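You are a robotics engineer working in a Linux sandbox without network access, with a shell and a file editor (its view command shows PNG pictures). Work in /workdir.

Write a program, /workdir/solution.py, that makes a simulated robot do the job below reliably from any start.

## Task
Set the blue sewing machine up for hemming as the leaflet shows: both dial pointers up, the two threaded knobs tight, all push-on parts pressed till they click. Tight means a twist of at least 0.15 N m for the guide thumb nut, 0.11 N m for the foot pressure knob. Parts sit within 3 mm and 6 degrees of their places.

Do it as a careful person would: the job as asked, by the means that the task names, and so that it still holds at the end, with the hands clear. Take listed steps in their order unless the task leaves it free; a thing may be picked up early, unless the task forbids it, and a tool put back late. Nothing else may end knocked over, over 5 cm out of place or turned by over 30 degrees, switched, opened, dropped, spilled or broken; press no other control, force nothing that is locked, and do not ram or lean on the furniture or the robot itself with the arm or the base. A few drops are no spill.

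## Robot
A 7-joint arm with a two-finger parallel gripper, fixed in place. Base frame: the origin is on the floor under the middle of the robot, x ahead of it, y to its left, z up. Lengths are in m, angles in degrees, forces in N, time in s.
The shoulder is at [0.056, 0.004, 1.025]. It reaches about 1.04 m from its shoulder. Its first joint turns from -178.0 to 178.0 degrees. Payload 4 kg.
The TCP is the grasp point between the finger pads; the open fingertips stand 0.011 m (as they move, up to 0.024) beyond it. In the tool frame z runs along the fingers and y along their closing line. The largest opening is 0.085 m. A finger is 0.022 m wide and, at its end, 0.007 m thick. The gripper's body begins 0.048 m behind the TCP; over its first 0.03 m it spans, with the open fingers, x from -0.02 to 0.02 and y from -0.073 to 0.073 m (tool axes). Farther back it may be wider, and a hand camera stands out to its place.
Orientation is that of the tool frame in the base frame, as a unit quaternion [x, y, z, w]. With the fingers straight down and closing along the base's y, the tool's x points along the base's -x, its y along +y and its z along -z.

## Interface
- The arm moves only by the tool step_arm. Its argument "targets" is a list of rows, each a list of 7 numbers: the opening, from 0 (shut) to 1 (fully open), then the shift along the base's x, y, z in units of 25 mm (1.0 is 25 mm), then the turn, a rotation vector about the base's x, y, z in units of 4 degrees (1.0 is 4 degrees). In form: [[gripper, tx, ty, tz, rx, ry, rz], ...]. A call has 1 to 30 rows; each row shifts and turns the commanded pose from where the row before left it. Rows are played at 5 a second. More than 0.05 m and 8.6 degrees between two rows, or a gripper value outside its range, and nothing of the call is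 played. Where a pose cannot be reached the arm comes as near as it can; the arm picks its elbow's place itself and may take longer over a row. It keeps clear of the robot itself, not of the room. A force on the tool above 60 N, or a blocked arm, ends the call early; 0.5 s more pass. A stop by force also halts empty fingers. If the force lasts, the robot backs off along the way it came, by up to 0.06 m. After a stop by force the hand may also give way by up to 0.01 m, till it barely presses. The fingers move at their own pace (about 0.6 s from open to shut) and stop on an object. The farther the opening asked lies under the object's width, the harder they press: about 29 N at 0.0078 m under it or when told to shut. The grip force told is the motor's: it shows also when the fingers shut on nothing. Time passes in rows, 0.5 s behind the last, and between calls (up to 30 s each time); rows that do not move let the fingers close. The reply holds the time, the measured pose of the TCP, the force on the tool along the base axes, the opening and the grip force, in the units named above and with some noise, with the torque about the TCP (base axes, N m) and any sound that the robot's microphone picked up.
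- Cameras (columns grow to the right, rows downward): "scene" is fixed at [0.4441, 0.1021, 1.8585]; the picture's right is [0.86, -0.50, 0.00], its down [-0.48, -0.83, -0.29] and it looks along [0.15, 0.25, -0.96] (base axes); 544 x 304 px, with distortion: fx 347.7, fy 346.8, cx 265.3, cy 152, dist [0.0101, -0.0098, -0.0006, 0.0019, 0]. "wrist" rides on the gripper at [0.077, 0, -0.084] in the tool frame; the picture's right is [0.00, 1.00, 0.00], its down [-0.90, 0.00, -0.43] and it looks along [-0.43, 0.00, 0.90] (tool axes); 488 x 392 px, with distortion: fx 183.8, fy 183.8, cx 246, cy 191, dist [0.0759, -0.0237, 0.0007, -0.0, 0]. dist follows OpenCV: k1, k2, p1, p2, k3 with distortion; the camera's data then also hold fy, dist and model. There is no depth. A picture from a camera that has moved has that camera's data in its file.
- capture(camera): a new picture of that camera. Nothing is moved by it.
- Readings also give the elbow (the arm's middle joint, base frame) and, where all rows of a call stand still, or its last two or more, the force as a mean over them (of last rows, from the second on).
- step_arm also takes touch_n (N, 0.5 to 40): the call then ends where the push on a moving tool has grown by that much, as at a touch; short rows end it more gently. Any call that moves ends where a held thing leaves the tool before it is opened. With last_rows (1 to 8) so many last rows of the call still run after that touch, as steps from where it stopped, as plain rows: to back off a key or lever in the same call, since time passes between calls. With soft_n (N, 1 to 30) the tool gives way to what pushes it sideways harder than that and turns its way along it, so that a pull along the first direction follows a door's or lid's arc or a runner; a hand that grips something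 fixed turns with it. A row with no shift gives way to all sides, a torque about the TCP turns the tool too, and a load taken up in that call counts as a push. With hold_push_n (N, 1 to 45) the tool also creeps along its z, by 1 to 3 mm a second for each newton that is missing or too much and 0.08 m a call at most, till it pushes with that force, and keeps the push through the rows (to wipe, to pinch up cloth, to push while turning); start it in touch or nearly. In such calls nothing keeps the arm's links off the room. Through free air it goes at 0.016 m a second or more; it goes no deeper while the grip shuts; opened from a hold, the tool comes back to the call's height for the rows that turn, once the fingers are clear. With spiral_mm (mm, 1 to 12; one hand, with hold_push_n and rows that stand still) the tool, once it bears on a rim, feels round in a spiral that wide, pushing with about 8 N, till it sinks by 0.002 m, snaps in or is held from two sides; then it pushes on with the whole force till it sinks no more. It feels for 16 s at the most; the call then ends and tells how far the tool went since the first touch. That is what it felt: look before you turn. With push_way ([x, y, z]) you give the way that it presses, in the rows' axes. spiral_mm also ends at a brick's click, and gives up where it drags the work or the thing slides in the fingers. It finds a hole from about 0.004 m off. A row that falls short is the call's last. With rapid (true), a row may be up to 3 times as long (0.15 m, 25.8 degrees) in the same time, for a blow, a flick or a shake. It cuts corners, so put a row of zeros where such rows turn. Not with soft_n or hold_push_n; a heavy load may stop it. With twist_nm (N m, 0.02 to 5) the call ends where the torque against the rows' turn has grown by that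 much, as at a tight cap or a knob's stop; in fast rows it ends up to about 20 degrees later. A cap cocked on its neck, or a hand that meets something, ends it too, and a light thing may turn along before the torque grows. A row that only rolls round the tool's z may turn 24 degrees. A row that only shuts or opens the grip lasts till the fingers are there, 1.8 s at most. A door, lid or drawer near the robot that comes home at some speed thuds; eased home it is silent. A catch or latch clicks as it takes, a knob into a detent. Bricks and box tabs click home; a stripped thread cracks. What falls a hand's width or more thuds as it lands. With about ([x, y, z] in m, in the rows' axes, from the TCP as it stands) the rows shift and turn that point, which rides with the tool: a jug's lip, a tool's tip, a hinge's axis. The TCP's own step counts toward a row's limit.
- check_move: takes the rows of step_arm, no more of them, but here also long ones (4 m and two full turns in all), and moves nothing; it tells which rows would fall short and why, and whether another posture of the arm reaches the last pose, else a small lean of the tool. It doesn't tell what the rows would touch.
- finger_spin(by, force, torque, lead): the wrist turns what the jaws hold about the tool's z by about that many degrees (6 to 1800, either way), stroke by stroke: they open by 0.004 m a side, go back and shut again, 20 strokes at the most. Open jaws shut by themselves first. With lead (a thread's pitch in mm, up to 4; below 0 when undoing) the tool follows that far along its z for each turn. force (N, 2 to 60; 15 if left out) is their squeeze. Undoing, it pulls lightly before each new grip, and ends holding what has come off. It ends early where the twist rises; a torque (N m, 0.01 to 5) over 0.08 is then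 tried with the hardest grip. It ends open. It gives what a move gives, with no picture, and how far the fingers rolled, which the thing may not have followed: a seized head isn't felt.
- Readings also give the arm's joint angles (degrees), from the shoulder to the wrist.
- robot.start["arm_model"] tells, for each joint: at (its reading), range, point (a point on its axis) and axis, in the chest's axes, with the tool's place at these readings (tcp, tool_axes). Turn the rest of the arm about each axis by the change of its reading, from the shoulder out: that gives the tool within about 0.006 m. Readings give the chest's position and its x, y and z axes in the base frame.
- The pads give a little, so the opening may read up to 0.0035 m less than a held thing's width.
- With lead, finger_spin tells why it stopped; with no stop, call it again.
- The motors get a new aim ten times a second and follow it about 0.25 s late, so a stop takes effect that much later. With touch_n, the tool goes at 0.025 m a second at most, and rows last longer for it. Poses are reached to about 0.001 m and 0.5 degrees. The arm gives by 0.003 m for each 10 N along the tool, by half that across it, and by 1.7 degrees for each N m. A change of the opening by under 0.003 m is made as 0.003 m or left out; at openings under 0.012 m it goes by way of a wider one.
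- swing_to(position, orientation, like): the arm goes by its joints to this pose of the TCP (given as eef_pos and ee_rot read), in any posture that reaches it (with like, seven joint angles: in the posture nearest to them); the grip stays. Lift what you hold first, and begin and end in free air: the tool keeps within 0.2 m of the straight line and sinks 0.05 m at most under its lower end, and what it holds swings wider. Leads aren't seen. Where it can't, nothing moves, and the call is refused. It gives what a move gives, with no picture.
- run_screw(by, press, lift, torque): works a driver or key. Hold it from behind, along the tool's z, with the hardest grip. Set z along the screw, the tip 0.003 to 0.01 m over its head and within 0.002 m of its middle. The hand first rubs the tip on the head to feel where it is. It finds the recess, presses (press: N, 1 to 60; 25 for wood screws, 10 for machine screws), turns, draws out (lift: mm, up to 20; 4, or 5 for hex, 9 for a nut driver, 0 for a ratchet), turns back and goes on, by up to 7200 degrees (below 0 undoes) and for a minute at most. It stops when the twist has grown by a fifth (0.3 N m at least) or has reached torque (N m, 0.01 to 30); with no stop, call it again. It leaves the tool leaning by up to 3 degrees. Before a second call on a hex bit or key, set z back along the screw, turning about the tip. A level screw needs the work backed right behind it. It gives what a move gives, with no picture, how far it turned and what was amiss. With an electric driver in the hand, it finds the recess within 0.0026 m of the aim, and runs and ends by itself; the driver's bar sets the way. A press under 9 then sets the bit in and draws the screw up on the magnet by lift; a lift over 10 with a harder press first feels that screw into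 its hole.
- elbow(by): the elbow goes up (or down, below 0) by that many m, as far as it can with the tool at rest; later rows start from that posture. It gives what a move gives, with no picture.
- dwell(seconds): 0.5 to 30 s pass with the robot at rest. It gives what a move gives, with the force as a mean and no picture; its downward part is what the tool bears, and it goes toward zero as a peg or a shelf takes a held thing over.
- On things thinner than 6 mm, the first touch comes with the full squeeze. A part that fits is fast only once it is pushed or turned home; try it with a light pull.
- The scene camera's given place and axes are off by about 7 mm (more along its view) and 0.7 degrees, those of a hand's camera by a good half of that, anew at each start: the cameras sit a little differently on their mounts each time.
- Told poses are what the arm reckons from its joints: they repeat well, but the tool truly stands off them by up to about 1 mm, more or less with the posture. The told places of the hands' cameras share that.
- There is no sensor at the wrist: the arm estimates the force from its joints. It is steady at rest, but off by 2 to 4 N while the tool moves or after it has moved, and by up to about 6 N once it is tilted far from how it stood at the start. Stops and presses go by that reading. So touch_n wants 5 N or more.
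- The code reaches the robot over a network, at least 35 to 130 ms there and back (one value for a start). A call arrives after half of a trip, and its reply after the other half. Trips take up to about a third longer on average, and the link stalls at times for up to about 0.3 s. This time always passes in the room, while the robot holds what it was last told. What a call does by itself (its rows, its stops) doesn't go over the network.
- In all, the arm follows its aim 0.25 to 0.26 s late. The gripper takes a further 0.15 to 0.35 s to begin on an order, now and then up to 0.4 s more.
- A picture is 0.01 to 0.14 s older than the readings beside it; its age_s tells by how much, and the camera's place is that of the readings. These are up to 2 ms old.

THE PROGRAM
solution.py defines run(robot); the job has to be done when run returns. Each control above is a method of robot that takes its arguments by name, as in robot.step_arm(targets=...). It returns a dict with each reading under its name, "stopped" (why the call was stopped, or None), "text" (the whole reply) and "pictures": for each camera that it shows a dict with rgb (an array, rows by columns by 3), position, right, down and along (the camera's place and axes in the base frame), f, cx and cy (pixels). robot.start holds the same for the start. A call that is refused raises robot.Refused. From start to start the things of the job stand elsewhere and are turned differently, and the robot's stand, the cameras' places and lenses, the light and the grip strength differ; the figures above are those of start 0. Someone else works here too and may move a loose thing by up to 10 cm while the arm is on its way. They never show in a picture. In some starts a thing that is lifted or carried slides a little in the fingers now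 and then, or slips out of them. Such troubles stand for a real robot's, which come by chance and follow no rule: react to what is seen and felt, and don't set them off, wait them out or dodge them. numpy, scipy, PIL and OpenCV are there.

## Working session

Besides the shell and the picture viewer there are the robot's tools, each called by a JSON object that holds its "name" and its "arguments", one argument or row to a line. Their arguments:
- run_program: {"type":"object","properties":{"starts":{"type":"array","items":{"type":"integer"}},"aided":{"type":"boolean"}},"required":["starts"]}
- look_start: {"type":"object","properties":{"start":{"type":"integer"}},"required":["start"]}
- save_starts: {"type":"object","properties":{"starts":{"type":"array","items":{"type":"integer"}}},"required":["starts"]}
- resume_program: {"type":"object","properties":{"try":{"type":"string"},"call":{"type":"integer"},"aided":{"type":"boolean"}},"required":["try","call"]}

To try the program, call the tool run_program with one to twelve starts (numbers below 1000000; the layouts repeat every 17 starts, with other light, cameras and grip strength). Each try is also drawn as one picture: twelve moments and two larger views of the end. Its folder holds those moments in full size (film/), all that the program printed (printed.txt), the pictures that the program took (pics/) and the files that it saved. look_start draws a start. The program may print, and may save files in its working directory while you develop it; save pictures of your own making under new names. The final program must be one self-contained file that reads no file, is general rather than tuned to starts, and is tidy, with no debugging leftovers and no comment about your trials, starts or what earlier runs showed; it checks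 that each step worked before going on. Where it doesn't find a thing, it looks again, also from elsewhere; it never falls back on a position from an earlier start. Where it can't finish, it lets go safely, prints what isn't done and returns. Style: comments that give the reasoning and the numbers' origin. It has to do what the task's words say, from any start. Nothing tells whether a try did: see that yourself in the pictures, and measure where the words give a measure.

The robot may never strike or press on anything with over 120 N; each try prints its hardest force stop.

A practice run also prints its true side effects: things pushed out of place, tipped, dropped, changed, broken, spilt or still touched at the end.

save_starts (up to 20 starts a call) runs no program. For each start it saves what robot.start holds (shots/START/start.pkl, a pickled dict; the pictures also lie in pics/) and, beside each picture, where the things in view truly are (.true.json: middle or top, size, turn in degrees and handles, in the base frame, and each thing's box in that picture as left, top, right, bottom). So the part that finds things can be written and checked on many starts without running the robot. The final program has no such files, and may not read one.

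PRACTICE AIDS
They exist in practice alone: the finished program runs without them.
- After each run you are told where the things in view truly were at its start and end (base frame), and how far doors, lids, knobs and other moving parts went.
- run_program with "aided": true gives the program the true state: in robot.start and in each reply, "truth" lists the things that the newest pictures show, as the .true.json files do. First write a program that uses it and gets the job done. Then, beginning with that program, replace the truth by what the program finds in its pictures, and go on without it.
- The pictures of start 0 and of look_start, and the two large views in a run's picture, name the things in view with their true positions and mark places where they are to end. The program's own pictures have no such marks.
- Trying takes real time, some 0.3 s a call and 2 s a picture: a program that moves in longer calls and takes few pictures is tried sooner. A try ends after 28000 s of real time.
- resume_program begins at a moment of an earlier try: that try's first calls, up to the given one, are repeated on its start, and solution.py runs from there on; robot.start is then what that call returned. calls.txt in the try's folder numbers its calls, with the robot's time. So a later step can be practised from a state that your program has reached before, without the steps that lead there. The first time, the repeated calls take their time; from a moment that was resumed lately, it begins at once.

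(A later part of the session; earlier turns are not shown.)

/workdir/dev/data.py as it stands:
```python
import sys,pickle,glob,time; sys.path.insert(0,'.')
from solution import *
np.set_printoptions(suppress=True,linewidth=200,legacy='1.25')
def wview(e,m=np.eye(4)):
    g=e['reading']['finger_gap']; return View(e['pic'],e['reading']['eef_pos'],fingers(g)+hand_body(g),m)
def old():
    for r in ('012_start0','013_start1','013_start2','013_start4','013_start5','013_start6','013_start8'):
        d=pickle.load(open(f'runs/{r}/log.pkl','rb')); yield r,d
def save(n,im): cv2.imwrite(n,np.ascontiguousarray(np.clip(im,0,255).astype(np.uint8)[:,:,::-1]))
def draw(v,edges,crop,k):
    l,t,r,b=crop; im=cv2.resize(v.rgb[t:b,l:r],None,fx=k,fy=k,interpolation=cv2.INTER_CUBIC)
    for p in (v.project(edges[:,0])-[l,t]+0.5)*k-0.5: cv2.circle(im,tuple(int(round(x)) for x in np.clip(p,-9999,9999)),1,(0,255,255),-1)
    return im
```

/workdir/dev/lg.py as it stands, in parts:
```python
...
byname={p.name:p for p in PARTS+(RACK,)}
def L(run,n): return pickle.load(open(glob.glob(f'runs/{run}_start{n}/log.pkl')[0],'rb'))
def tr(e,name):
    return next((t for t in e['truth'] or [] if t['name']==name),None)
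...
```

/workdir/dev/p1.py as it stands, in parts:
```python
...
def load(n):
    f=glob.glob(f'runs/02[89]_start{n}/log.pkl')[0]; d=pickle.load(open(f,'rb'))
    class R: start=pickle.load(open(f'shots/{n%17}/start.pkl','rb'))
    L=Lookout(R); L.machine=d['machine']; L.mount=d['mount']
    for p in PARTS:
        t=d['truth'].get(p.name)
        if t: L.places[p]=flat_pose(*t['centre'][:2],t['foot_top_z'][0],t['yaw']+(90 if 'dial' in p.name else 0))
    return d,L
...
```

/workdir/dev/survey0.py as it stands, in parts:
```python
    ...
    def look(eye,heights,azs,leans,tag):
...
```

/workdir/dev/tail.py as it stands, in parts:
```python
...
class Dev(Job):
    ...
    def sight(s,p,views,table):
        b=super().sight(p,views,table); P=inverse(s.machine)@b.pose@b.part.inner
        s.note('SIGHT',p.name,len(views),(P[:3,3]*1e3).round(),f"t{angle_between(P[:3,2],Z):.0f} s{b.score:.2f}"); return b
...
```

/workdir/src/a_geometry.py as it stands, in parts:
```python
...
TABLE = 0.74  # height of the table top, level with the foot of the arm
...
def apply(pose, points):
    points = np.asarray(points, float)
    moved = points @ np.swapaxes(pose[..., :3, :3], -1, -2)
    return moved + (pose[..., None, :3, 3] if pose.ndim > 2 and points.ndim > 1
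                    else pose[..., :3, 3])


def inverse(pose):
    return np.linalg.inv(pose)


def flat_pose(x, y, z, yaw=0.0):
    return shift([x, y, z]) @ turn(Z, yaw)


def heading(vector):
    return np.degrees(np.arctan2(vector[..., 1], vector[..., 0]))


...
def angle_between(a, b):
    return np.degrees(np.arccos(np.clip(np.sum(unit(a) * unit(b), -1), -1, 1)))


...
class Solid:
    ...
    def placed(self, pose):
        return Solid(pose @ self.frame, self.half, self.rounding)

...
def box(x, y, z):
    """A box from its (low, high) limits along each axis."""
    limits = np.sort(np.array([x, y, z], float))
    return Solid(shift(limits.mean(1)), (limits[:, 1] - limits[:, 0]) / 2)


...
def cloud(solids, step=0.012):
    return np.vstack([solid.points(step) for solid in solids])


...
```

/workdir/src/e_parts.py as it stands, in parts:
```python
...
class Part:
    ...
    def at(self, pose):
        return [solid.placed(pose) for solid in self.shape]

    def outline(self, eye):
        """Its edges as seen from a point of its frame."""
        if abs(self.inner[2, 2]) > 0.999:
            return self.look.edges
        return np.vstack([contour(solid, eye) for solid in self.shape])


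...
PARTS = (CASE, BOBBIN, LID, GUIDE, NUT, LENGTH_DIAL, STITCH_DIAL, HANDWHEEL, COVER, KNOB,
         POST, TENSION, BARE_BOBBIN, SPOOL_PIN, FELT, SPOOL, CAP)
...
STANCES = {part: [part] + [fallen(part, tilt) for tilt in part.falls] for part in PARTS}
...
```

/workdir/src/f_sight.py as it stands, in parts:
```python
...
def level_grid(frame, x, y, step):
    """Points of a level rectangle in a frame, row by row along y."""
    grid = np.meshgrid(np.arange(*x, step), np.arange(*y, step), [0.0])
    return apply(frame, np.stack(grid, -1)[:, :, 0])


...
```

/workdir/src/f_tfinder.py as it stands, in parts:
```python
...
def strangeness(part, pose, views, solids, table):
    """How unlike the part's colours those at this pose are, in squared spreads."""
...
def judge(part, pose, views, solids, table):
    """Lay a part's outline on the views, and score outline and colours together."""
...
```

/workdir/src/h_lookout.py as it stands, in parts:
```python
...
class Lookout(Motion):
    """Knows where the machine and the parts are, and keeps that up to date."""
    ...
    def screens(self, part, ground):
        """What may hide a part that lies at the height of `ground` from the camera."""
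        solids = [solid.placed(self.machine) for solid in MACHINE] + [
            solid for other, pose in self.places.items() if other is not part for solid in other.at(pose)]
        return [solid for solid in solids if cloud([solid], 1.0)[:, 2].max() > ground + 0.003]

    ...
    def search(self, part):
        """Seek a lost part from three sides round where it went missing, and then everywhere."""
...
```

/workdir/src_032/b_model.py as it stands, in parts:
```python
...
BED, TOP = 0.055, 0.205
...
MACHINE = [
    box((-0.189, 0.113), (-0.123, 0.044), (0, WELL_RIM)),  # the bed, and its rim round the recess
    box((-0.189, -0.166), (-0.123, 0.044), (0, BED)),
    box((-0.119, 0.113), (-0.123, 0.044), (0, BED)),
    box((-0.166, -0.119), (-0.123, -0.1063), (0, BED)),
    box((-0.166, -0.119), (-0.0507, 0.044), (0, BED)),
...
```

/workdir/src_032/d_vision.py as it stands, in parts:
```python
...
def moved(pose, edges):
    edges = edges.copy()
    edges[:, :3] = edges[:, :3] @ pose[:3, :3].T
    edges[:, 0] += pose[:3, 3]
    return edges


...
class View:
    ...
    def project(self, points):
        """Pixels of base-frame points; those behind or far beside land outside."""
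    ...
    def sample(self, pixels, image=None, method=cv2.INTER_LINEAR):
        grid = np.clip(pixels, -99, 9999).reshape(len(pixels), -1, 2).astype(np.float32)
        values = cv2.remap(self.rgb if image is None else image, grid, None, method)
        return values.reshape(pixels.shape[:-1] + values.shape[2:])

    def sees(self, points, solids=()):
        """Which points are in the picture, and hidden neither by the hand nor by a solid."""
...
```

View /workdir/v/a.png

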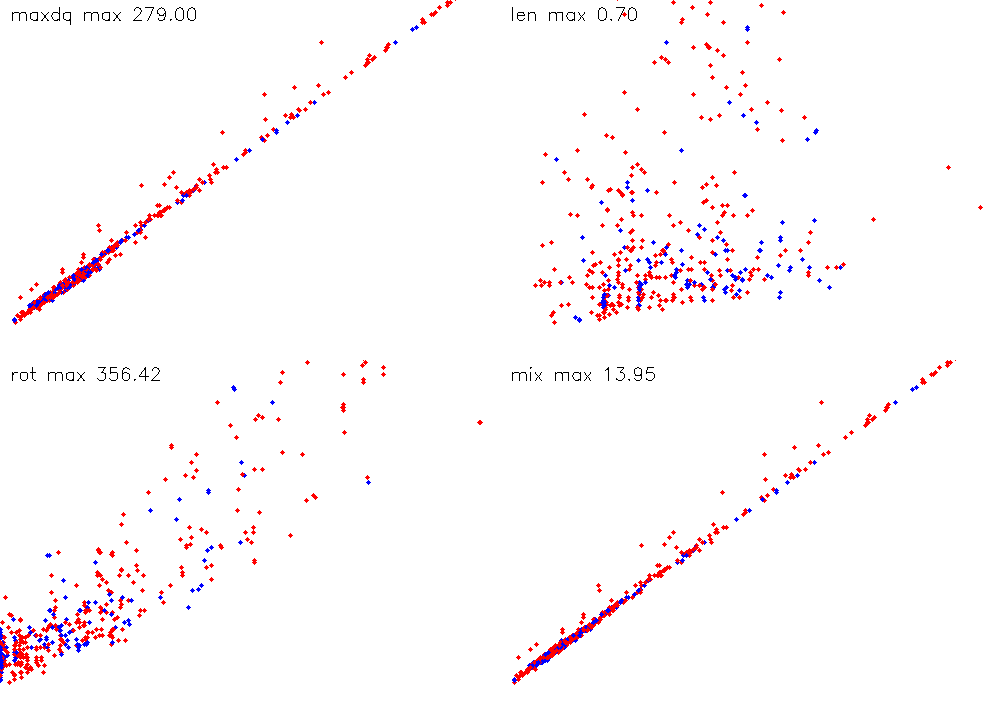

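```bash
cd /workdir && export OMP_NUM_THREADS=1 OPENBLAS_NUM_THREADS=1; cat dev/s1.py; cat dev/drops.py; cat dev/ev.py; cat dev/cl.py; cat dev/dry.py
```

```text
# s1.py k n : search on the artificial drops (part k of n)
from lg import *
T=[]
for f in sorted(glob.glob('runs/033_start*/log.pkl'))[int(sys.argv[1])::int(sys.argv[2])]:
    d=pickle.load(open(f,'rb')); n=f.split('start')[1][:-8]; M=d['machine']; Mi=inverse(M)
    V={i:wview(e,d['mount']) for i,e in enumerate(d['log']) if 'fallen' in e['tag']}
    for p in PARTS:
        idx=[i for i in V if tr(d['log'][i],p.name) and i>=min([j for j,e in enumerate(d['log']) if e['held']==p.name or (e['part']==p.name and 'pick' in e['tag'])]+[999])]
        if not idx: continue
        t=tr(d['log'][idx[-1]],p.name); c=np.array(t['centre'])
        if c[2]<.7 or (t['tilt']<5 and c[2]<.78): continue
        idx=[i for i in idx if np.linalg.norm(np.array(tr(d['log'][i],p.name)['centre'])-c)<.002 and V[i].sees(c[None]+.005*Z,[s.placed(M) for s in MACHINE])[0] and angle_between(V[i].eye-c,Z)<42]
        idx=sorted(idx,key=lambda i:np.linalg.norm(V[i].eye-c))[:3]
        if len(idx)<2: continue
        L_=Lookout.__new__(Lookout); L_.machine=M; L_.table=d['table']; L_.fitted=[]; e=d['log'][idx[0]]
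        L_.places={byname[k]:P for k,P in e['places'].items() if k!=p.name and k in byname and (k=='rack' or (tr(e,k) and tr(e,k)['tilt']<5 and np.linalg.norm(tr(e,k)['centre'][:2]-P[:2,3])<.004))}
        x,y,_=apply(Mi,c); t0=time.time(); b=L_.sight(p,[V[i] for i in idx],box((x-.15,x+.15),(y-.15,y+.15),(-.01,0)))
        P=b.pose@b.part.inner; cl=cloud(p.shape); err=(apply(P,(cl.max(0)+cl.min(0))/2)-c)*1e3
        print(n,p.name[-9:],f"t{t['tilt']} z{(c[2]-.74)*1e3:.0f} v{len(idx)} -> t{angle_between(P[:3,2],Z):.0f} s{b.score:.2f}",err.round().astype(int) ,'' if np.abs(err).max()<5 else 'BAD',f"{time.time()-t0:.0f}s",flush=True)

class Drops(Dev):
    def run(s):
        s.survey(); rng=np.random.default_rng(int(abs(s.machine[0,3])*1e5)); order=list(rng.permutation([p for p in PARTS if p is not COVER]))
        for p in order:
            s.part=p
            try:
                s.get_clear()
                if p not in s.places: continue
                solids=s.solids(but=p); picks=approaches(s,solids,s.places[p],HOVER,PICK_PLAY,styles(p.holds[:1],(36,24,-36,-48)))
                if not picks: picks=s.any_picks(p)
                cs=by_cost(Carry(st.width,st.grasps[k],a,[a]) for st in picks for k,a in picks[st].items())
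                if not cs: continue
                s.pick(p,cs); g=s.carry.grasp; mode=rng.choice(['table','table','table','bed','top']); want=rng.choice([90,140,140]) if mode=='table' else rng.choice([0,0,60,90])
                if p in(POST,SPOOL_PIN,SPOOL): want=min(want,60)
                spots={'table':[x+rng.uniform(.04,.1)*Z for x in s.free_spots(p)[:4]],'bed':[apply(s.machine,[rng.uniform(-.02,.09),rng.uniform(-.11,-.08),rng.uniform(.09,.13)])],'top':[apply(s.machine,[rng.uniform(-.13,.09),rng.uniform(-.02,.01),rng.uniform(.25,.28)])]}[mode]
                opts=[]
                for tilt in range(want,-1,-10):
                    for spot in spots:
                        for sg in (1,-1): opts+=listed(approaches(s,s.solids(),shift(spot),0.02,0.01,[spun(turn(g[:3,1],sg*float(tilt))@g,s.carry.width)]))
                        if opts: break
                    if opts: break
                a=s.go_before(by_cost(opts)); at=s.tool[:3,3]; s.held=None; s.load=[]; s.grip(s.carry.width+0.015); s.rest(8)
                s.note('DROP',p.name,mode,tilt,(apply(inverse(s.machine),at)*1e3).round())
                s.stack.append('fallen'); spot=apply(inverse(s.machine),at)[:2]
                for k,off in enumerate(((0,-.06),(-.07,.05),(.07,.05))):
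                    s.look_from(np.clip(spot+off,(-.42,-.24),(.28,.13)),lowest=0.27 if mode!='top' else 0.39)
                    t=next((t for t in s.log[-1]['truth'] or [] if t['name']==p.name),None)
                    if t and t['centre'][2]>0.7:
                        s.places[p]=shift(np.array(t['centre'])-p.height/2*Z); c=apply(inverse(s.machine),t['centre'])[:2]
                        if np.linalg.norm(c-spot)>0.08: spot=c
                s.stack.pop()
            except Trouble as t: s.note('TROUBLE',p.name,t)
def run(robot):
    d=Drops(robot)
    try: d.run()
    except Exception as e: print(d.part and d.part.name,traceback.format_exc()[-500:])
    finally: pickle.dump(dict(log=d.log,calls=d.calls,lines=d.lines,machine=d.machine,mount=d.mount,table=d.table,start={k:v for k,v in robot.start.items() if k!='pictures'}),open('log.pkl','wb'))
# ev.py run : drops and in-hand slides of every try
from lg import *
for f in sorted(glob.glob(f'runs/{sys.argv[1]}_start*/log.pkl')):
    d=pickle.load(open(f,'rb')); Mi=inverse(d['machine']); n=f.split('start')[1][:-8]; C=d['calls']
    for i,c in enumerate(C):
        if 'left the tool' in c['text'] or 'thud' in c['text'] or 'crack' in c['text']:
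            e=next((e for e in d['log'] if e['reading']['time_s']>c['t'] and tr(e,c['part'])),None); T=e and tr(e,c['part'])
            print(n,f"{c['t']:.0f}",c['part'],c['stack'][2:],c['c'][:2],c['n'],(apply(Mi,c['tool'][:3,3])*1e3).round(),short(c['text'])[:50],'->',T and ((apply(Mi,T['centre'])*1e3).round().tolist(),T['tilt']))
    for i,e in enumerate(d['log']):
        T=e['held'] and tr(e,e['held'])
        if T and len(sys.argv)>2:
            p=byname[e['held']]; v=wview(e); P=v.tool@inverse(e['grasp']); c=cloud(p.shape); mid=(c.max(0)+c.min(0))/2
            err=(np.array(T['centre'])-apply(P,mid))@v.tool[:3,:3]*1e3; tilt=T['tilt']-angle_between(P[:3,2],Z)
            if np.abs(err).max()>float(sys.argv[2]) or abs(tilt)>2: print('   ',n,i,p.name,'slide',err.round(1),'tilt',round(tilt))
# cl.py run start t... : model clearance of each hand solid at the calls nearest these times
from lg import *
d=L(*sys.argv[1:3]); M=d['machine']; Mi=inverse(M); K=Kinematics(d['start'])
def near(T,gap,q,e):
    S=[(f'M{i}',s.placed(M)) for i,s in enumerate(MACHINE)]+[(f'F{i}',s.placed(M)) for i,s in enumerate(FITTINGS)]+[(f'U{i}',s.placed(M)) for i,s in enumerate(FURNITURE)]+[(k[-8:],s) for k,P in e['places'].items() for s in byname[k].at(P)]
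    r=[]
    for j,h in enumerate(fingers(gap)+hand_body(gap)):
        P=apply(T,h.points(.004))
        for k,s in S:
            D=s.distance(P); r.append((round(D.min()*1e3,1),j,k,(h.points(.004)[D.argmin()]*1e3).round(),(apply(Mi,P[D.argmin()])*1e3).round()))
    for x in sorted(r,key=lambda x:x[0])[:4]: print('   ',*x)
    print('    links',(K.link_clearance([s for k,s in S],q[None])*1e3).round(), 'axes',(T[:3,:3].T@M[:3,:3]).round(2).tolist())
for t in map(float,sys.argv[3:]):
    c=min(d['calls'],key=lambda c:abs(c['t']-t)); e=[e for e in d['log'] if e['reading']['time_s']<=c['t']][-1]
    print(t,c['c'],c['q'].round(),c['pos'] and (apply(Mi,c['pos'])*1e3).round()); near(c['tool'],c['gap'],c['q'],e)
# kinematic dry run of the whole job (no contact, no vision); saves carry paths to v/a.png
from p3 import *
import solution as S
PATHS=[]
class Fake:
    class Refused(Exception): pass
    def __init__(s,n):
        s.start=pickle.load(open(f'shots/{n%17}/start.pkl','rb')); s.arm=Kinematics(s.start); s.q=np.array(s.start['joint angles'],float); s.g=OPEN; s.t=0; s.job=None; s.n=0; s.worst=(1,)
        s.T=s.arm.forward(s.q[None])[0][0]; s.carried=0
    def rep(s):
        s.n+=1; return {'eef_pos':s.T[:3,3].tolist(),'ee_rot':Rotation.from_matrix(s.T[:3,:3]).as_quat(),'joint angles':s.q.tolist(),'finger_gap':s.g,'wrist_force':[0,0,0],'text':'heard: snap' if s.job.held and s.job.held.clicks and s.job.way_out.any() else '','stopped':None,'time_s':s.t}
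    def dwell(s,seconds): s.t+=seconds+0.3; return s.rep()
    def track(s,a):
        j=s.job
        if j.held: PATHS.append((PARTS.index(j.held),apply(inverse(j.machine),s.arm.forward(np.linspace(a,s.q,8))[0][:,:3,3])))
    def swing_to(s,position,orientation,like):
        a=s.q; s.t+=1+np.abs(np.array(like)-s.q).max()/30; s.q=np.array(like); s.T=s.arm.forward(s.q[None])[0][0]; s.track(a); return s.rep()
    def step_arm(s,targets,about=None,**k):
        for r in targets:
            r=np.array(r); assert np.linalg.norm(r[1:4])*0.025<=0.05*(3 if k.get('rapid') else 1) and np.linalg.norm(r[4:])*4<=8.6*(3 if k.get('rapid') else 1),r
            if k.get('touch_n')==7 and not s.job.held and s.g==0: r=r*(1-0.005/0.025)
            s.T[:3,3]+=r[1:4]*0.025; s.T[:3,:3]=Rotation.from_rotvec(r[4:]*4,degrees=True).as_matrix()@s.T[:3,:3]; s.t+=0.2
            a=s.q; s.q=s.arm.refine(s.q[None],s.T[None],3)[0]; s.track(a)
        s.g=targets[-1][0]*OPEN
        if s.g==0 and s.job.w: s.g=s.job.w
        s.t+=0.7; return s.rep()
class J(Job):
    w=0
    def survey(s): pass
    def snap(s): return None
    def turn_in_hand(s): return 0.0
    def spot_again(s,p,v): return s.places[p]
    def confirm(s,p): s.w=s.opening-PICK_PLAY; return np.eye(4)
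    def touches(s,p): s.w=0; return super().touches(p)
    def put_down(s,pl):
        print('  aside',s.held.name,(apply(inverse(s.machine),pl[0].tool[:3,3])[:2]*1e3).round(),round(s.carry.pick.cost,1),round(pl[0].cost,1),end=';'); super().put_down(pl)
    def drag_cover(s,a,w):
        super().drag_cover(a,w); print('  drag',(w@s.machine[:3,:3]*1e3).round(),end=';')
    def stroke_plan(s,p):
        r=super().stroke_plan(p); print(f'  stroke {len(r[0])-1}/{angle_between(r[0][0][:3,2],-Z):.0f}/{r[1].cost:.1f}',end=';'); return r
    def see_through(s,name,f,*a):
        s.heard=''
        try: f(*a); return True
        except Trouble as t: print(name,t); raise SystemError
def plot():
    im=np.full((560,1400,3),255,np.uint8)
    top=lambda p:(int((p[0]+.55)*700),int((.3-p[1])*700)); fr=lambda p:(int(700+(p[0]+.55)*700),int((.7-p[2])*700))
    for s in MACHINE:
        c=cloud([s]); a,b=c.min(0),c.max(0); cv2.rectangle(im,top(a),top(b),(0,0,0),1); cv2.rectangle(im,fr(a),fr(b),(0,0,0),1)
    cv2.line(im,top((-.55,-.3)),top((.45,-.3)),(0,0,0),2)
    for k,P in PATHS:
        col=(255,0,0) if k<5 else (0,150,0) if k<8 else (0,0,255)
        for p,q in zip(P,P[1:]): cv2.line(im,top(p),top(q),col,1); cv2.line(im,fr(p),fr(q),col,1)
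    cv2.imwrite('v/a.png',im[:,:,::-1])
if __name__=='__main__':
  for n in map(int,sys.argv[1:]):
    d,L=world(n); f=Fake(n); j=J(f); f.job=j; j.machine=L.machine; j.places=L.places; t=time.time(); print(n,end='')
    try: j.run()
    except SystemError: pass
    print(' =>',len(j.fitted),round(f.t),f.n,'cpu',round(time.time()-t),flush=True)
  plot()
```

```bash
cd /workdir && export OMP_NUM_THREADS=1 OPENBLAS_NUM_THREADS=1; cat > dev/cases.py <<'E'
# builds dev/cases.pkl: fallen-part cases (run, start, part, view indices, truth)
from lg import *
cases=[]
for f in sorted(glob.glob('runs/033_start*/log.pkl')):
    d=pickle.load(open(f,'rb')); n=f.split('start')[1][:-8]; M=d['machine']
    V={i:wview(e,d['mount']) for i,e in enumerate(d['log']) if 'fallen' in e['tag']}
    for p in PARTS:
        idx=[i for i in V if tr(d['log'][i],p.name) and i>=min([j for j,e in enumerate(d['log']) if e['held']==p.name or (e['part']==p.name and 'pick' in e['tag'])]+[999])]
        if not idx: continue
        t=tr(d['log'][idx[-1]],p.name); c=np.array(t['centre'])
        if c[2]<.7 or (t['tilt']<5 and c[2]<.78): continue
        idx=[i for i in idx if np.linalg.norm(np.array(tr(d['log'][i],p.name)['centre'])-c)<.002 and V[i].sees(c[None]+.005*Z,[s.placed(M) for s in MACHINE])[0] and angle_between(V[i].eye-c,Z)<42]
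        idx=sorted(idx,key=lambda i:np.linalg.norm(V[i].eye-c))[:3]
        if len(idx)>=2: cases.append(('033',n,p.name,idx,t))
for f in sorted(glob.glob('runs/03[4-9]_start*/log.pkl')+glob.glob('runs/04*_start*/log.pkl')):
    d=pickle.load(open(f,'rb')); n=f.split('start')[1][:-8]; run=f[5:8]; E=d['log']; last=None
    for i,e in enumerate(E[:-2]):
        if 'search' in e['tag'] and 'search' not in E[i-1]['tag']:
            idx=[j for j in range(i,i+3) if 'search' in E[j]['tag']]; t=next((tr(E[j],e['part']) for j in range(i,min(i+20,len(E))) if 'search' in E[j]['tag'] and tr(E[j],e['part'])),None)
            if t and (last is None or np.abs(np.subtract(t['centre'],last)).max()>.002):
                last=t['centre']; c=np.array(last); V={j:wview(E[j],d['mount']) for j in range(i,min(i+20,len(E))) if 'search' in E[j]['tag']}
                idx=sorted([j for j in V if V[j].sees(c[None]+.005*Z,[s.placed(d['machine']) for s in MACHINE])[0]],key=lambda j:(j>i+2,np.linalg.norm(V[j].eye-c)))[:3]
                cases.append((run,n,e['part'],idx,t))
out=[]
for run,n,name,idx,t in cases:
    d=L(run,n); e=d['log'][idx[0]]
    pl={k:P for k,P in e['places'].items() if k!=name and k in byname and (run!='033' or k=='rack' or (tr(e,k) and tr(e,k)['tilt']<5 and np.linalg.norm(tr(e,k)['centre'][:2]-P[:2,3])<.004))}
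    out.append(dict(run=run,n=n,name=name,t=t,entries=[d['log'][i] for i in idx],machine=d['machine'],mount=d['mount'],table=d['table'],places=pl,fitted=e['fitted'] if run!='033' else []))
pickle.dump(out,open('dev/cases.pkl','wb')); print(len(out)); print(out[0]['t'])
E
python3 dev/cases.py
cat > dev/s2.py <<'E'
# s2.py k n [name filter]: sight on the saved cases; crops to v/s2_k.png
from lg import *
C=pickle.load(open('dev/cases.pkl','rb')); T=[]
def setup(c):
    L_=Lookout.__new__(Lookout); L_.machine=c['machine']; L_.table=c['table']; L_.fitted=[byname[k] for k in c['fitted']]; L_.places={byname[k]:P for k,P in c['places'].items()}; L_.doubts=[]
    return L_,byname[c['name']],[wview(e,c['mount']) for e in c['entries']],np.array(c['t']['centre'])
if __name__=='__main__':
  for k,c in list(enumerate(C))[int(sys.argv[1])::int(sys.argv[2])]:
    if len(sys.argv)>3 and not re.search(sys.argv[3],c['name']): continue
    L_,p,V,m=setup(c); x,y,_=apply(inverse(c['machine']),m); t0=time.time()
    b=L_.sight(p,V,box((x-.15,x+.15),(y-.15,y+.15),(-.01,0)))
    P=b.pose@b.part.inner; cl=cloud(p.shape); err=(apply(P,(cl.max(0)+cl.min(0))/2)-m)*1e3; tl=angle_between(P[:3,2],Z)
    print(k,p.name[-9:],f"t{c['t']['tilt']} z{(m[2]-.74)*1e3:.0f} v{len(V)} -> t{tl:.0f} s{b.score:.2f}",err.round().astype(int),'BAD' if np.abs(err).max()>4 or abs(tl-c['t']['tilt'])>15 else '',f"{time.time()-t0:.0f}s",flush=True)
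E
(python3 dev/s2.py 0 2 > v/s2a.txt &  python3 dev/s2.py 1 2 > v/s2b.txt; wait); sort -k2,2 -k1,1n v/s2a.txt v/s2b.txt
```

```text
67
{'name': 'bobbin case', 'centre': [0.564, 0.011, 0.753], 'size': [0.032, 0.032, 0.014], 'yaw': 153.0, 'tilt': 25, 'foot_top_z': [0.738, 0.767]}
0 bbin case t25 z13 v2 -> t90 s0.46 [22 94  2] BAD 4s
17 bbin case t180 z7 v3 -> t180 s0.82 [ 1 -2  0]  5s
26 bbin case t90 z221 v3 -> t90 s0.76 [ 0  0 -1]  6s
57 bbin case t0 z7 v3 -> t0 s0.82 [0 0 0]  5s
18 bin cover t159 z10 v3 -> t0 s0.67 [ 202 -309    8] BAD 11s
33 bin cover t169 z213 v3 -> t0 s0.58 [ -81   53 -152] BAD 17s
46 bin cover t0 z61 v3 -> t0 s0.82 [ 59 191   0] BAD 18s
64 bin cover t180 z6 v3 -> t0 s0.57 [78 84 51] BAD 20s
8 ead spool t90 z16 v3 -> t90 s0.54 [-1  0 -1]  9s
16 ead spool t91 z28 v3 -> t90 s0.40 [ 0  3 -1]  11s
24 ead spool t90 z16 v3 -> t90 s0.39 [ 0 -1 -1]  10s
44 ead spool t180 z28 v3 -> t0 s0.93 [ 0 -1  0] BAD 11s
54 ead spool t90 z16 v3 -> t90 s0.48 [ 0  1 -2]  16s
55 ead spool t0 z28 v3 -> t0 s0.89 [ 0  0 -1]  13s
61 ead spool t90 z16 v3 -> t90 s0.45 [ 0  0 -1]  15s
62 ead spool t180 z28 v3 -> t0 s0.94 [-1  0  0] BAD 13s
14 el bobbin t90 z10 v3 -> t90 s0.27 [-119   52    0] BAD 3s
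29 el bobbin t180 z6 v3 -> t0 s0.88 [2 1 0] BAD 4s
41 el bobbin t180 z6 v3 -> t0 s0.87 [1 0 0] BAD 3s
49 el bobbin t180 z6 v2 -> t90 s0.66 [-21 547  16] BAD 3s
2 handwheel t6 z221 v3 -> t90 s0.38 [-189  -87 -182] BAD 8s
21 handwheel t180 z11 v3 -> t0 s0.49 [-2 -1  0] BAD 12s
38 handwheel t90 z27 v3 -> t90 s0.74 [1 1 0]  10s
65 handwheel t0 z11 v3 -> t0 s0.73 [ 0  1 -1]  12s
1 hem guide t90 z19 v3 -> t0 s0.39 [203  -4  44] BAD 25s
9 hem guide t18 z20 v3 -> t170 s0.61 [-2  0 -5] BAD 25s
19 hem guide t174 z18 v3 -> t170 s0.51 [-2  3 -3]  37s
34 hem guide t179 z7 v3 -> t0 s0.39 [-1  2  1] BAD 37s
5 ion wheel t180 z62 v3 -> t180 s0.59 [0 0 0]  3s
40 ion wheel t90 z12 v3 -> t90 s0.46 [ 1  0 -1]  5s
48 ion wheel t90 z12 v3 -> t90 s0.63 [ 0  0 -1]  5s
58 ion wheel t0 z7 v2 -> t0 s0.65 [0 0 0]  3s
11 itch dial t0 z64 v3 -> t0 s0.82 [ 1 -2  0]  8s
37 itch dial t90 z22 v3 -> t90 s0.52 [-2 -1 -1]  12s
27 nd bobbin t180 z6 v3 -> t0 s0.94 [1 0 0] BAD 4s
32 nd bobbin t0 z61 v3 -> t0 s0.92 [0 0 0]  3s
53 nd bobbin t0 z6 v3 -> t0 s0.85 [ 0  0 -1]  4s
63 nd bobbin t0 z6 v3 -> t0 s0.50 [0 0 0]  4s
36 ngth dial t90 z22 v3 -> t90 s0.60 [ 1  0 -1]  11s
56 ngth dial t0 z9 v3 -> t0 s0.54 [-1  0 -1]  12s
7 pool felt t180 z2 v3 -> t0 s0.71 [0 2 0] BAD 0s
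31 pool felt t26 z214 v3 -> t0 s0.33 [ 0 -1 -7] BAD 1s
43 pool felt t0 z57 v3 -> t0 s0.71 [1 0 0]  1s
51 pool felt t17 z11 v3 -> t0 s0.49 [ 1 -1  3] BAD 1s
6 spool pin t90 z3 v2 -> t96 s0.50 [ 0 -2  3]  9s
15 spool pin t95 z6 v3 -> t96 s0.57 [ 1 -2  0]  9s
23 spool pin t95 z6 v3 -> t96 s0.61 [-1  1  0]  16s
25 spool cap t132 z66 v3 -> t133 s0.69 [-1 -1 -1]  10s
30 spool pin t95 z6 v3 -> t96 s0.68 [1 0 0]  15s
42 spool pin t95 z6 v3 -> t96 s0.59 [1 0 0]  15s
45 spool cap t175 z8 v2 -> t180 s0.66 [ 1  0 -1]  7s
50 spool pin t83 z13 v3 -> t95 s0.38 [129 237   5] BAD 18s
52 spool cap t24 z218 v3 -> t0 s0.34 [ 1 -1 -6] BAD 11s
60 spool pin t95 z6 v3 -> t96 s0.59 [0 0 0]  17s
66 spool pin t95 z6 v3 -> t96 s0.59 [-1  1 -1]  19s
3 sure knob t90 z13 v3 -> t90 s0.64 [-1  1 -1]  3s
12 sure knob t90 z12 v3 -> t90 s0.56 [ 0 -1  0]  4s
47 sure knob t90 z12 v3 -> t90 s0.34 [142  90 205] BAD 6s
10 thumb nut t180 z60 v3 -> t0 s0.60 [ 0 -1  0] BAD 4s
20 thumb nut t180 z5 v3 -> t0 s0.50 [-2  0  0] BAD 3s
35 thumb nut t90 z11 v3 -> t90 s0.46 [ 0 -1  0]  4s
59 top cover t0 z6 v3 -> t0 s0.93 [0 0 0]  22s
4 uide post t89 z12 v3 -> t0 s0.26 [-112  -71   14] BAD 5s
13 uide post t90 z8 v3 -> t90 s0.33 [  6 -12   0] BAD 5s
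22 uide post t90 z63 v3 -> t90 s0.35 [-126   79  -55] BAD 5s
28 uide post t90 z8 v3 -> t90 s0.36 [  61 -110    0] BAD 7s
39 uide post t90 z8 v3 -> t90 s0.31 [-123  171  205] BAD 9s
```

```bash
cd /workdir && export OMP_NUM_THREADS=1 OPENBLAS_NUM_THREADS=1; cat > dev/s3.py <<'E'
# s3.py cases...: crops round the true place, with the best outline within 6 mm of the truth
from s2 import *
T=[]
def local(L_,p,V,m,t):
    best=None; cl=cloud(p.shape); mid=(cl.max(0)+cl.min(0))/2
    st=min(STANCES[p],key=lambda s:abs(angle_between(s.inner[:3,2],Z)-t['tilt']))
    z=t['foot_top_z'][0]; z=min([TABLE+h for h in (0,.012,.019,BED,TOP)],key=lambda h:abs(h-z)); scr=L_.screens(p,z)
    for yaw in np.arange(0,st.look.turns or 1,12):
        F=flat_pose(0,0,z,yaw); off=m-apply(F@st.inner,mid); F[:2,3]+=off[:2]
        s=judge(st,F,V,scr,L_.table)
        if best is None or s.score>best.score: best=s
    return best,scr
if __name__=='__main__':
  for k in map(int,sys.argv[1:]):
    c=C[k]; L_,p,V,m=setup(c); b,scr=local(L_,p,V,m,c['t'])
    sg=strangeness(b.part,b.pose,V,scr,L_.table); print(k,p.name,f"score {b.score:.2f} strange {sg:.1f} share {b.score/np.exp(-sg/16):.2f}")
    row=[]
    for v in (V+V)[:3]:
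        u=v.project(m[None])[0].astype(int); h=int(max(p.radius,p.height/2)*184/np.linalg.norm(v.eye-m)*1.5)+6; l,t=np.clip(u-h,0,[488-2*h,392-2*h])
        row.append(cv2.resize(v.rgb[t:t+2*h,l:l+2*h],(150,150),interpolation=cv2.INTER_CUBIC))
    v=V[0]; u=v.project(m[None])[0].astype(int); h=int(max(p.radius,p.height/2)*184/np.linalg.norm(v.eye-m)*1.5)+6; l,t=np.clip(u-h,0,[488-2*h,392-2*h])
    E=moved(b.pose,b.part.outline(apply(inverse(b.pose),v.eye))); E=E[v.sees(E[:,0],scr+b.part.at(b.pose))]
    row.append(cv2.resize(draw(v,E,(l,t,l+2*h,t+2*h),8),(150,150),interpolation=cv2.INTER_AREA)); r=np.ascontiguousarray(np.hstack(row)); cv2.putText(r,str(k),(2,14),0,.5,(255,255,255)); T.append(r)
  if len(T)%2: T.append(T[0]*0)
  save('v/a.png',np.vstack([np.hstack(T[k:k+2]) for k in range(0,len(T),2)]))
E
python3 dev/s3.py 4 13 22 28 39 14 47 8 16 24 54 21
```

```text
4 thread guide post score 0.17 strange 2.9 share 0.21
13 thread guide post score 0.30 strange 0.7 share 0.31
22 thread guide post score 0.30 strange 1.2 share 0.33
28 thread guide post score 0.33 strange 0.5 share 0.35
39 thread guide post score 0.20 strange 3.0 share 0.24
14 bare steel bobbin score 0.29 strange 0.4 share 0.29
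47 foot pressure knob score 0.54 strange 0.6 share 0.56
8 hemming thread spool score 0.55 strange 1.5 share 0.61
16 hemming thread spool score 0.24 strange 0.4 share 0.25
24 hemming thread spool score 0.38 strange 3.3 share 0.47
54 hemming thread spool score 0.49 strange 0.7 share 0.52
21 small handwheel score 0.39 strange 8.8 share 0.67
```

View /workdir/v/a.png

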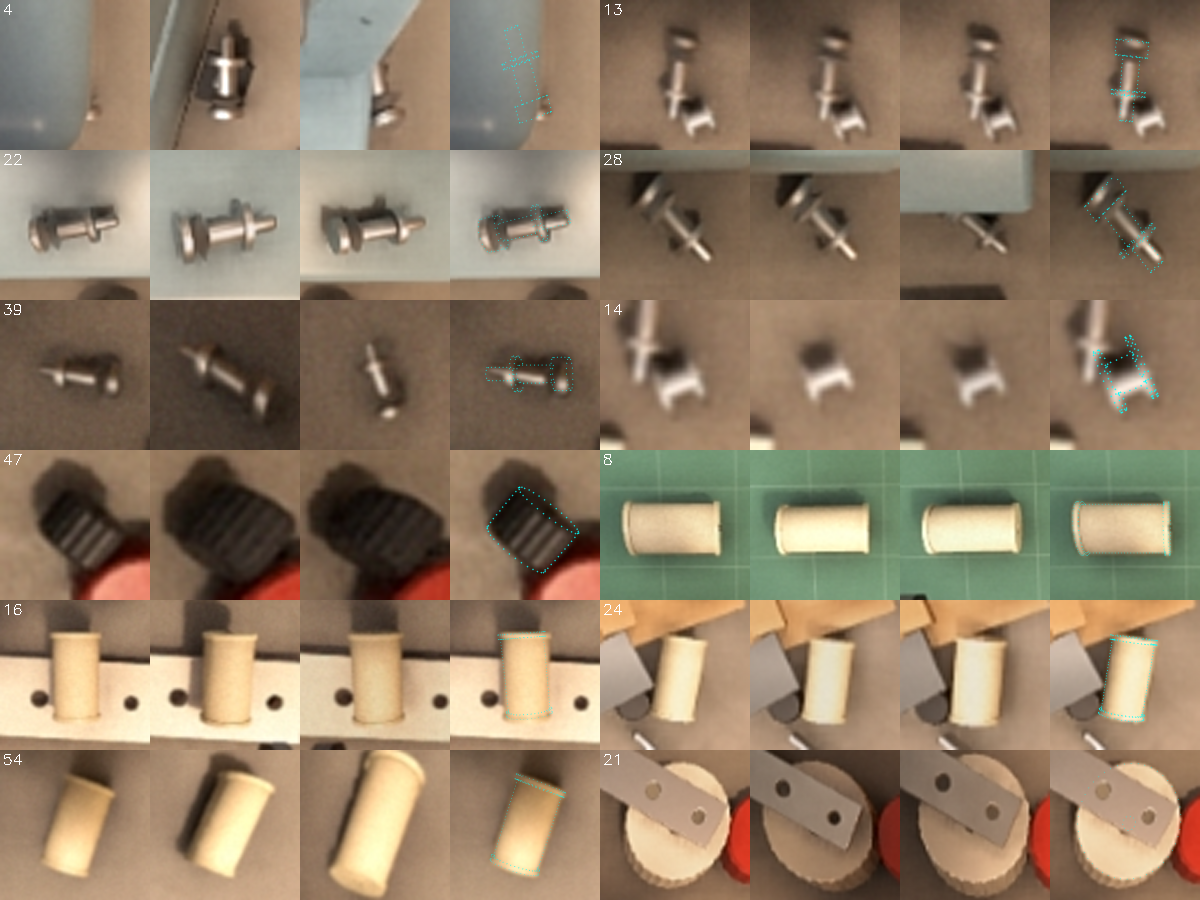

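```bash
cd /workdir && export OMP_NUM_THREADS=1 OPENBLAS_NUM_THREADS=1; cat > dev/s4.py <<'E'
# rectified crops of the lying post / bobbin along its axis
from s3 import *
T=[]
for k in map(int,sys.argv[1:]):
    c=C[k]; L_,p,V,m=setup(c); b,scr=local(L_,p,V,m,c['t']); row=[]
    for v in (V+V)[:3]:
        F=flat_pose(*m[:2],m[2]+.003,heading(b.pose[:3,0])); G=level_grid(F,(-.03,.03),(-.018,.018),.00015)
        im=np.ascontiguousarray(v.sample(v.project(G),method=cv2.INTER_CUBIC))[:240,:400]
        for x in range(0,400,33): im[-6:,int(round(x*400/396))]=255
        row.append(np.clip(im*110/np.median(im),0,255))
    T.append(np.hstack(row))
save('v/a.png',np.vstack(T))
E
python3 dev/s4.py 22 28 39 13 14; python3 dev/ev.py 032 | cut -c1-170
```

```text
18 205 wound bobbin insert/bring/travel sw 0 [-245. -154.  135.] heard: thud stopped: the held thing left the tool -> ([-252.0, -158.0, 6.0], 0)
19 410 guide thumb nut insert/bring/travel sw 0 [-102. -155.  125.] stopped: the held thing left the tool -> ([-114.0, -162.0, 5.0], 0)
19 920 small handwheel pick st 3 [ -5. 139.  81.] stop 3: the held thing left the tool -> ([-8.0, 138.0, 11.0], 0)
19 978 small handwheel insert/bring/travel st 13 [-11. 136. 268.] heard: thud stop 8: the held thing left the tool -> ([-8.0, 137.0, 11.0], 0)
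19 1220 foot pressure knob insert/bring/travel sw 0 [ 78. -51. 307.] heard: thud stopped: the held thing left the tool -> ([86.0, -480.0, -685.0], 180)
19 1222 foot pressure knob insert/bring/travel st 1 [ 88. -55. 308.] heard: thud, thud -> ([86.0, -480.0, -685.0], 180)
20 620 guide thumb nut screw/wind st 12 [-66. -90.  95.] stop 6: the held thing left the tool -> ([-71.0, -79.0, 63.0], 0)
20 664 guide thumb nut screw/wind st 12 [-68. -89.  96.] stop 5: the held thing left the tool -> ([-71.0, -79.0, 63.0], 0)
20 679 guide thumb nut screw/wind st 1 [-63. -85.  95.] stop 1: the held thing left the tool -> ([-71.0, -79.0, 63.0], 0)
20 697 guide thumb nut screw/wind st 12 [-64. -88.  95.] stop 3: the held thing left the tool -> ([-71.0, -79.0, 63.0], 0)
20 719 guide thumb nut screw/wind st 12 [-64. -87.  95.] stop 3: the held thing left the tool -> ([-71.0, -79.0, 63.0], 0)
20 741 guide thumb nut screw/wind st 12 [-64. -88.  95.] stop 3: the held thing left the tool -> ([-71.0, -79.0, 63.0], 0)
20 764 guide thumb nut screw/wind st 12 [-64. -88.  95.] stop 3: the held thing left the tool -> ([-71.0, -79.0, 63.0], 0)
20 786 guide thumb nut screw/wind st 1 [-61. -86.  95.] stop 1: the held thing left the tool -> ([-71.0, -79.0, 63.0], 0)
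20 805 guide thumb nut screw/wind st 12 [-64. -88.  95.] stop 2: the held thing left the tool -> ([-71.0, -79.0, 63.0], 0)
20 1565 spool felt pick st 3 [-256.  -62.   81.] stop 3: the held thing left the tool -> ([-257.0, -74.0, 14.0], 0)
28 1428 spool pin insert/bring/travel sw 0 [-263.   39.  128.] stopped: the held thing left the tool -> ([-324.0, 47.0, 24.0], 95)
29 875 top cover pick st 3 [  21. -192.   78.] stop 3: the held thing left the tool -> ([-5.0, -186.0, 6.0], 0)
31 1373 tension wheel insert/bring/travel st 10 [249. -11. 156.] heard: thud stop 5: the held thing left the tool -> ([248.0, 3.0, 7.0], 0)
32 386 guide thumb nut pick st 3 [ 270. -172.   85.] stop 3: the held thing left the tool -> ([258.0, -175.0, 5.0], 0)
32 1412 thread guide post insert/bring/travel st 2 [-324.   27.  159.] stop 2: the held thing left the tool -> ([-367.0, -11.0, 8.0], 90)
33 225 wound bobbin insert st 10 [-136.  -83.   84.] the tool went since the first touch: [0.0022, -0.0 -> ([-143.0, -78.0, 46.0], 11)
33 1561 spool felt pick st 3 [-259.  -28.   80.] stop 3: the held thing left the tool -> ([-252.0, -32.0, 14.0], 0)Traceback (most recent call last):
  File "/workdir/dev/s4.py", line 9, in <module>
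    for x in range(0,400,33): im[-6:,int(round(x*400/396))]=255
                              ~~^^^^^^^^^^^^^^^^^^^^^^^^^^^
IndexError: index 400 is out of bounds for axis 1 with size 400
```

View /workdir/v/a.png

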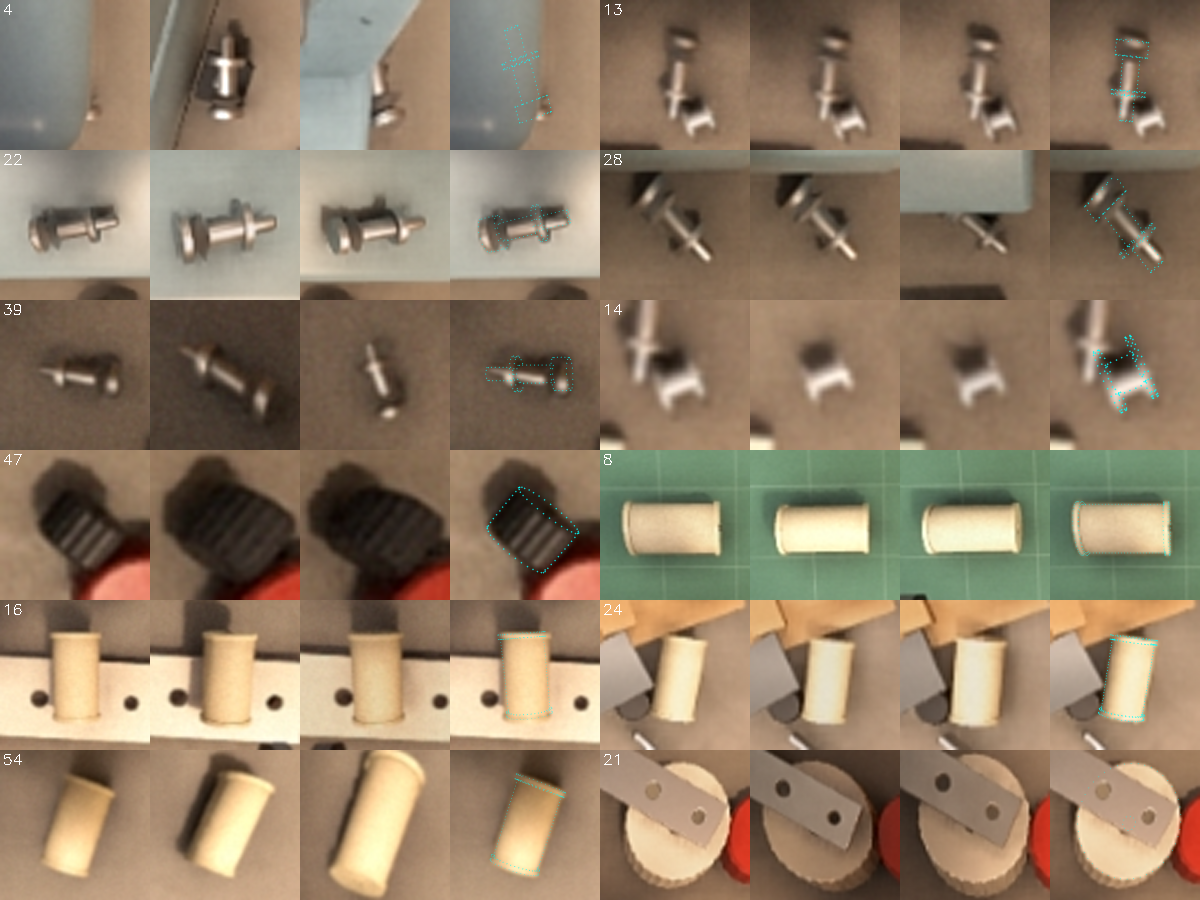

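```bash
cd /workdir && export OMP_NUM_THREADS=1 OPENBLAS_NUM_THREADS=1; sed -i 's/for x in range(0,400,33): im\[-6:,int(round(x\*400\/396))\]=255/for x in range(12): im[-6:,int(x*100\/3)]=255/' dev/s4.py; python3 dev/s4.py 22 28 39 13
```

```text
(no output)
```

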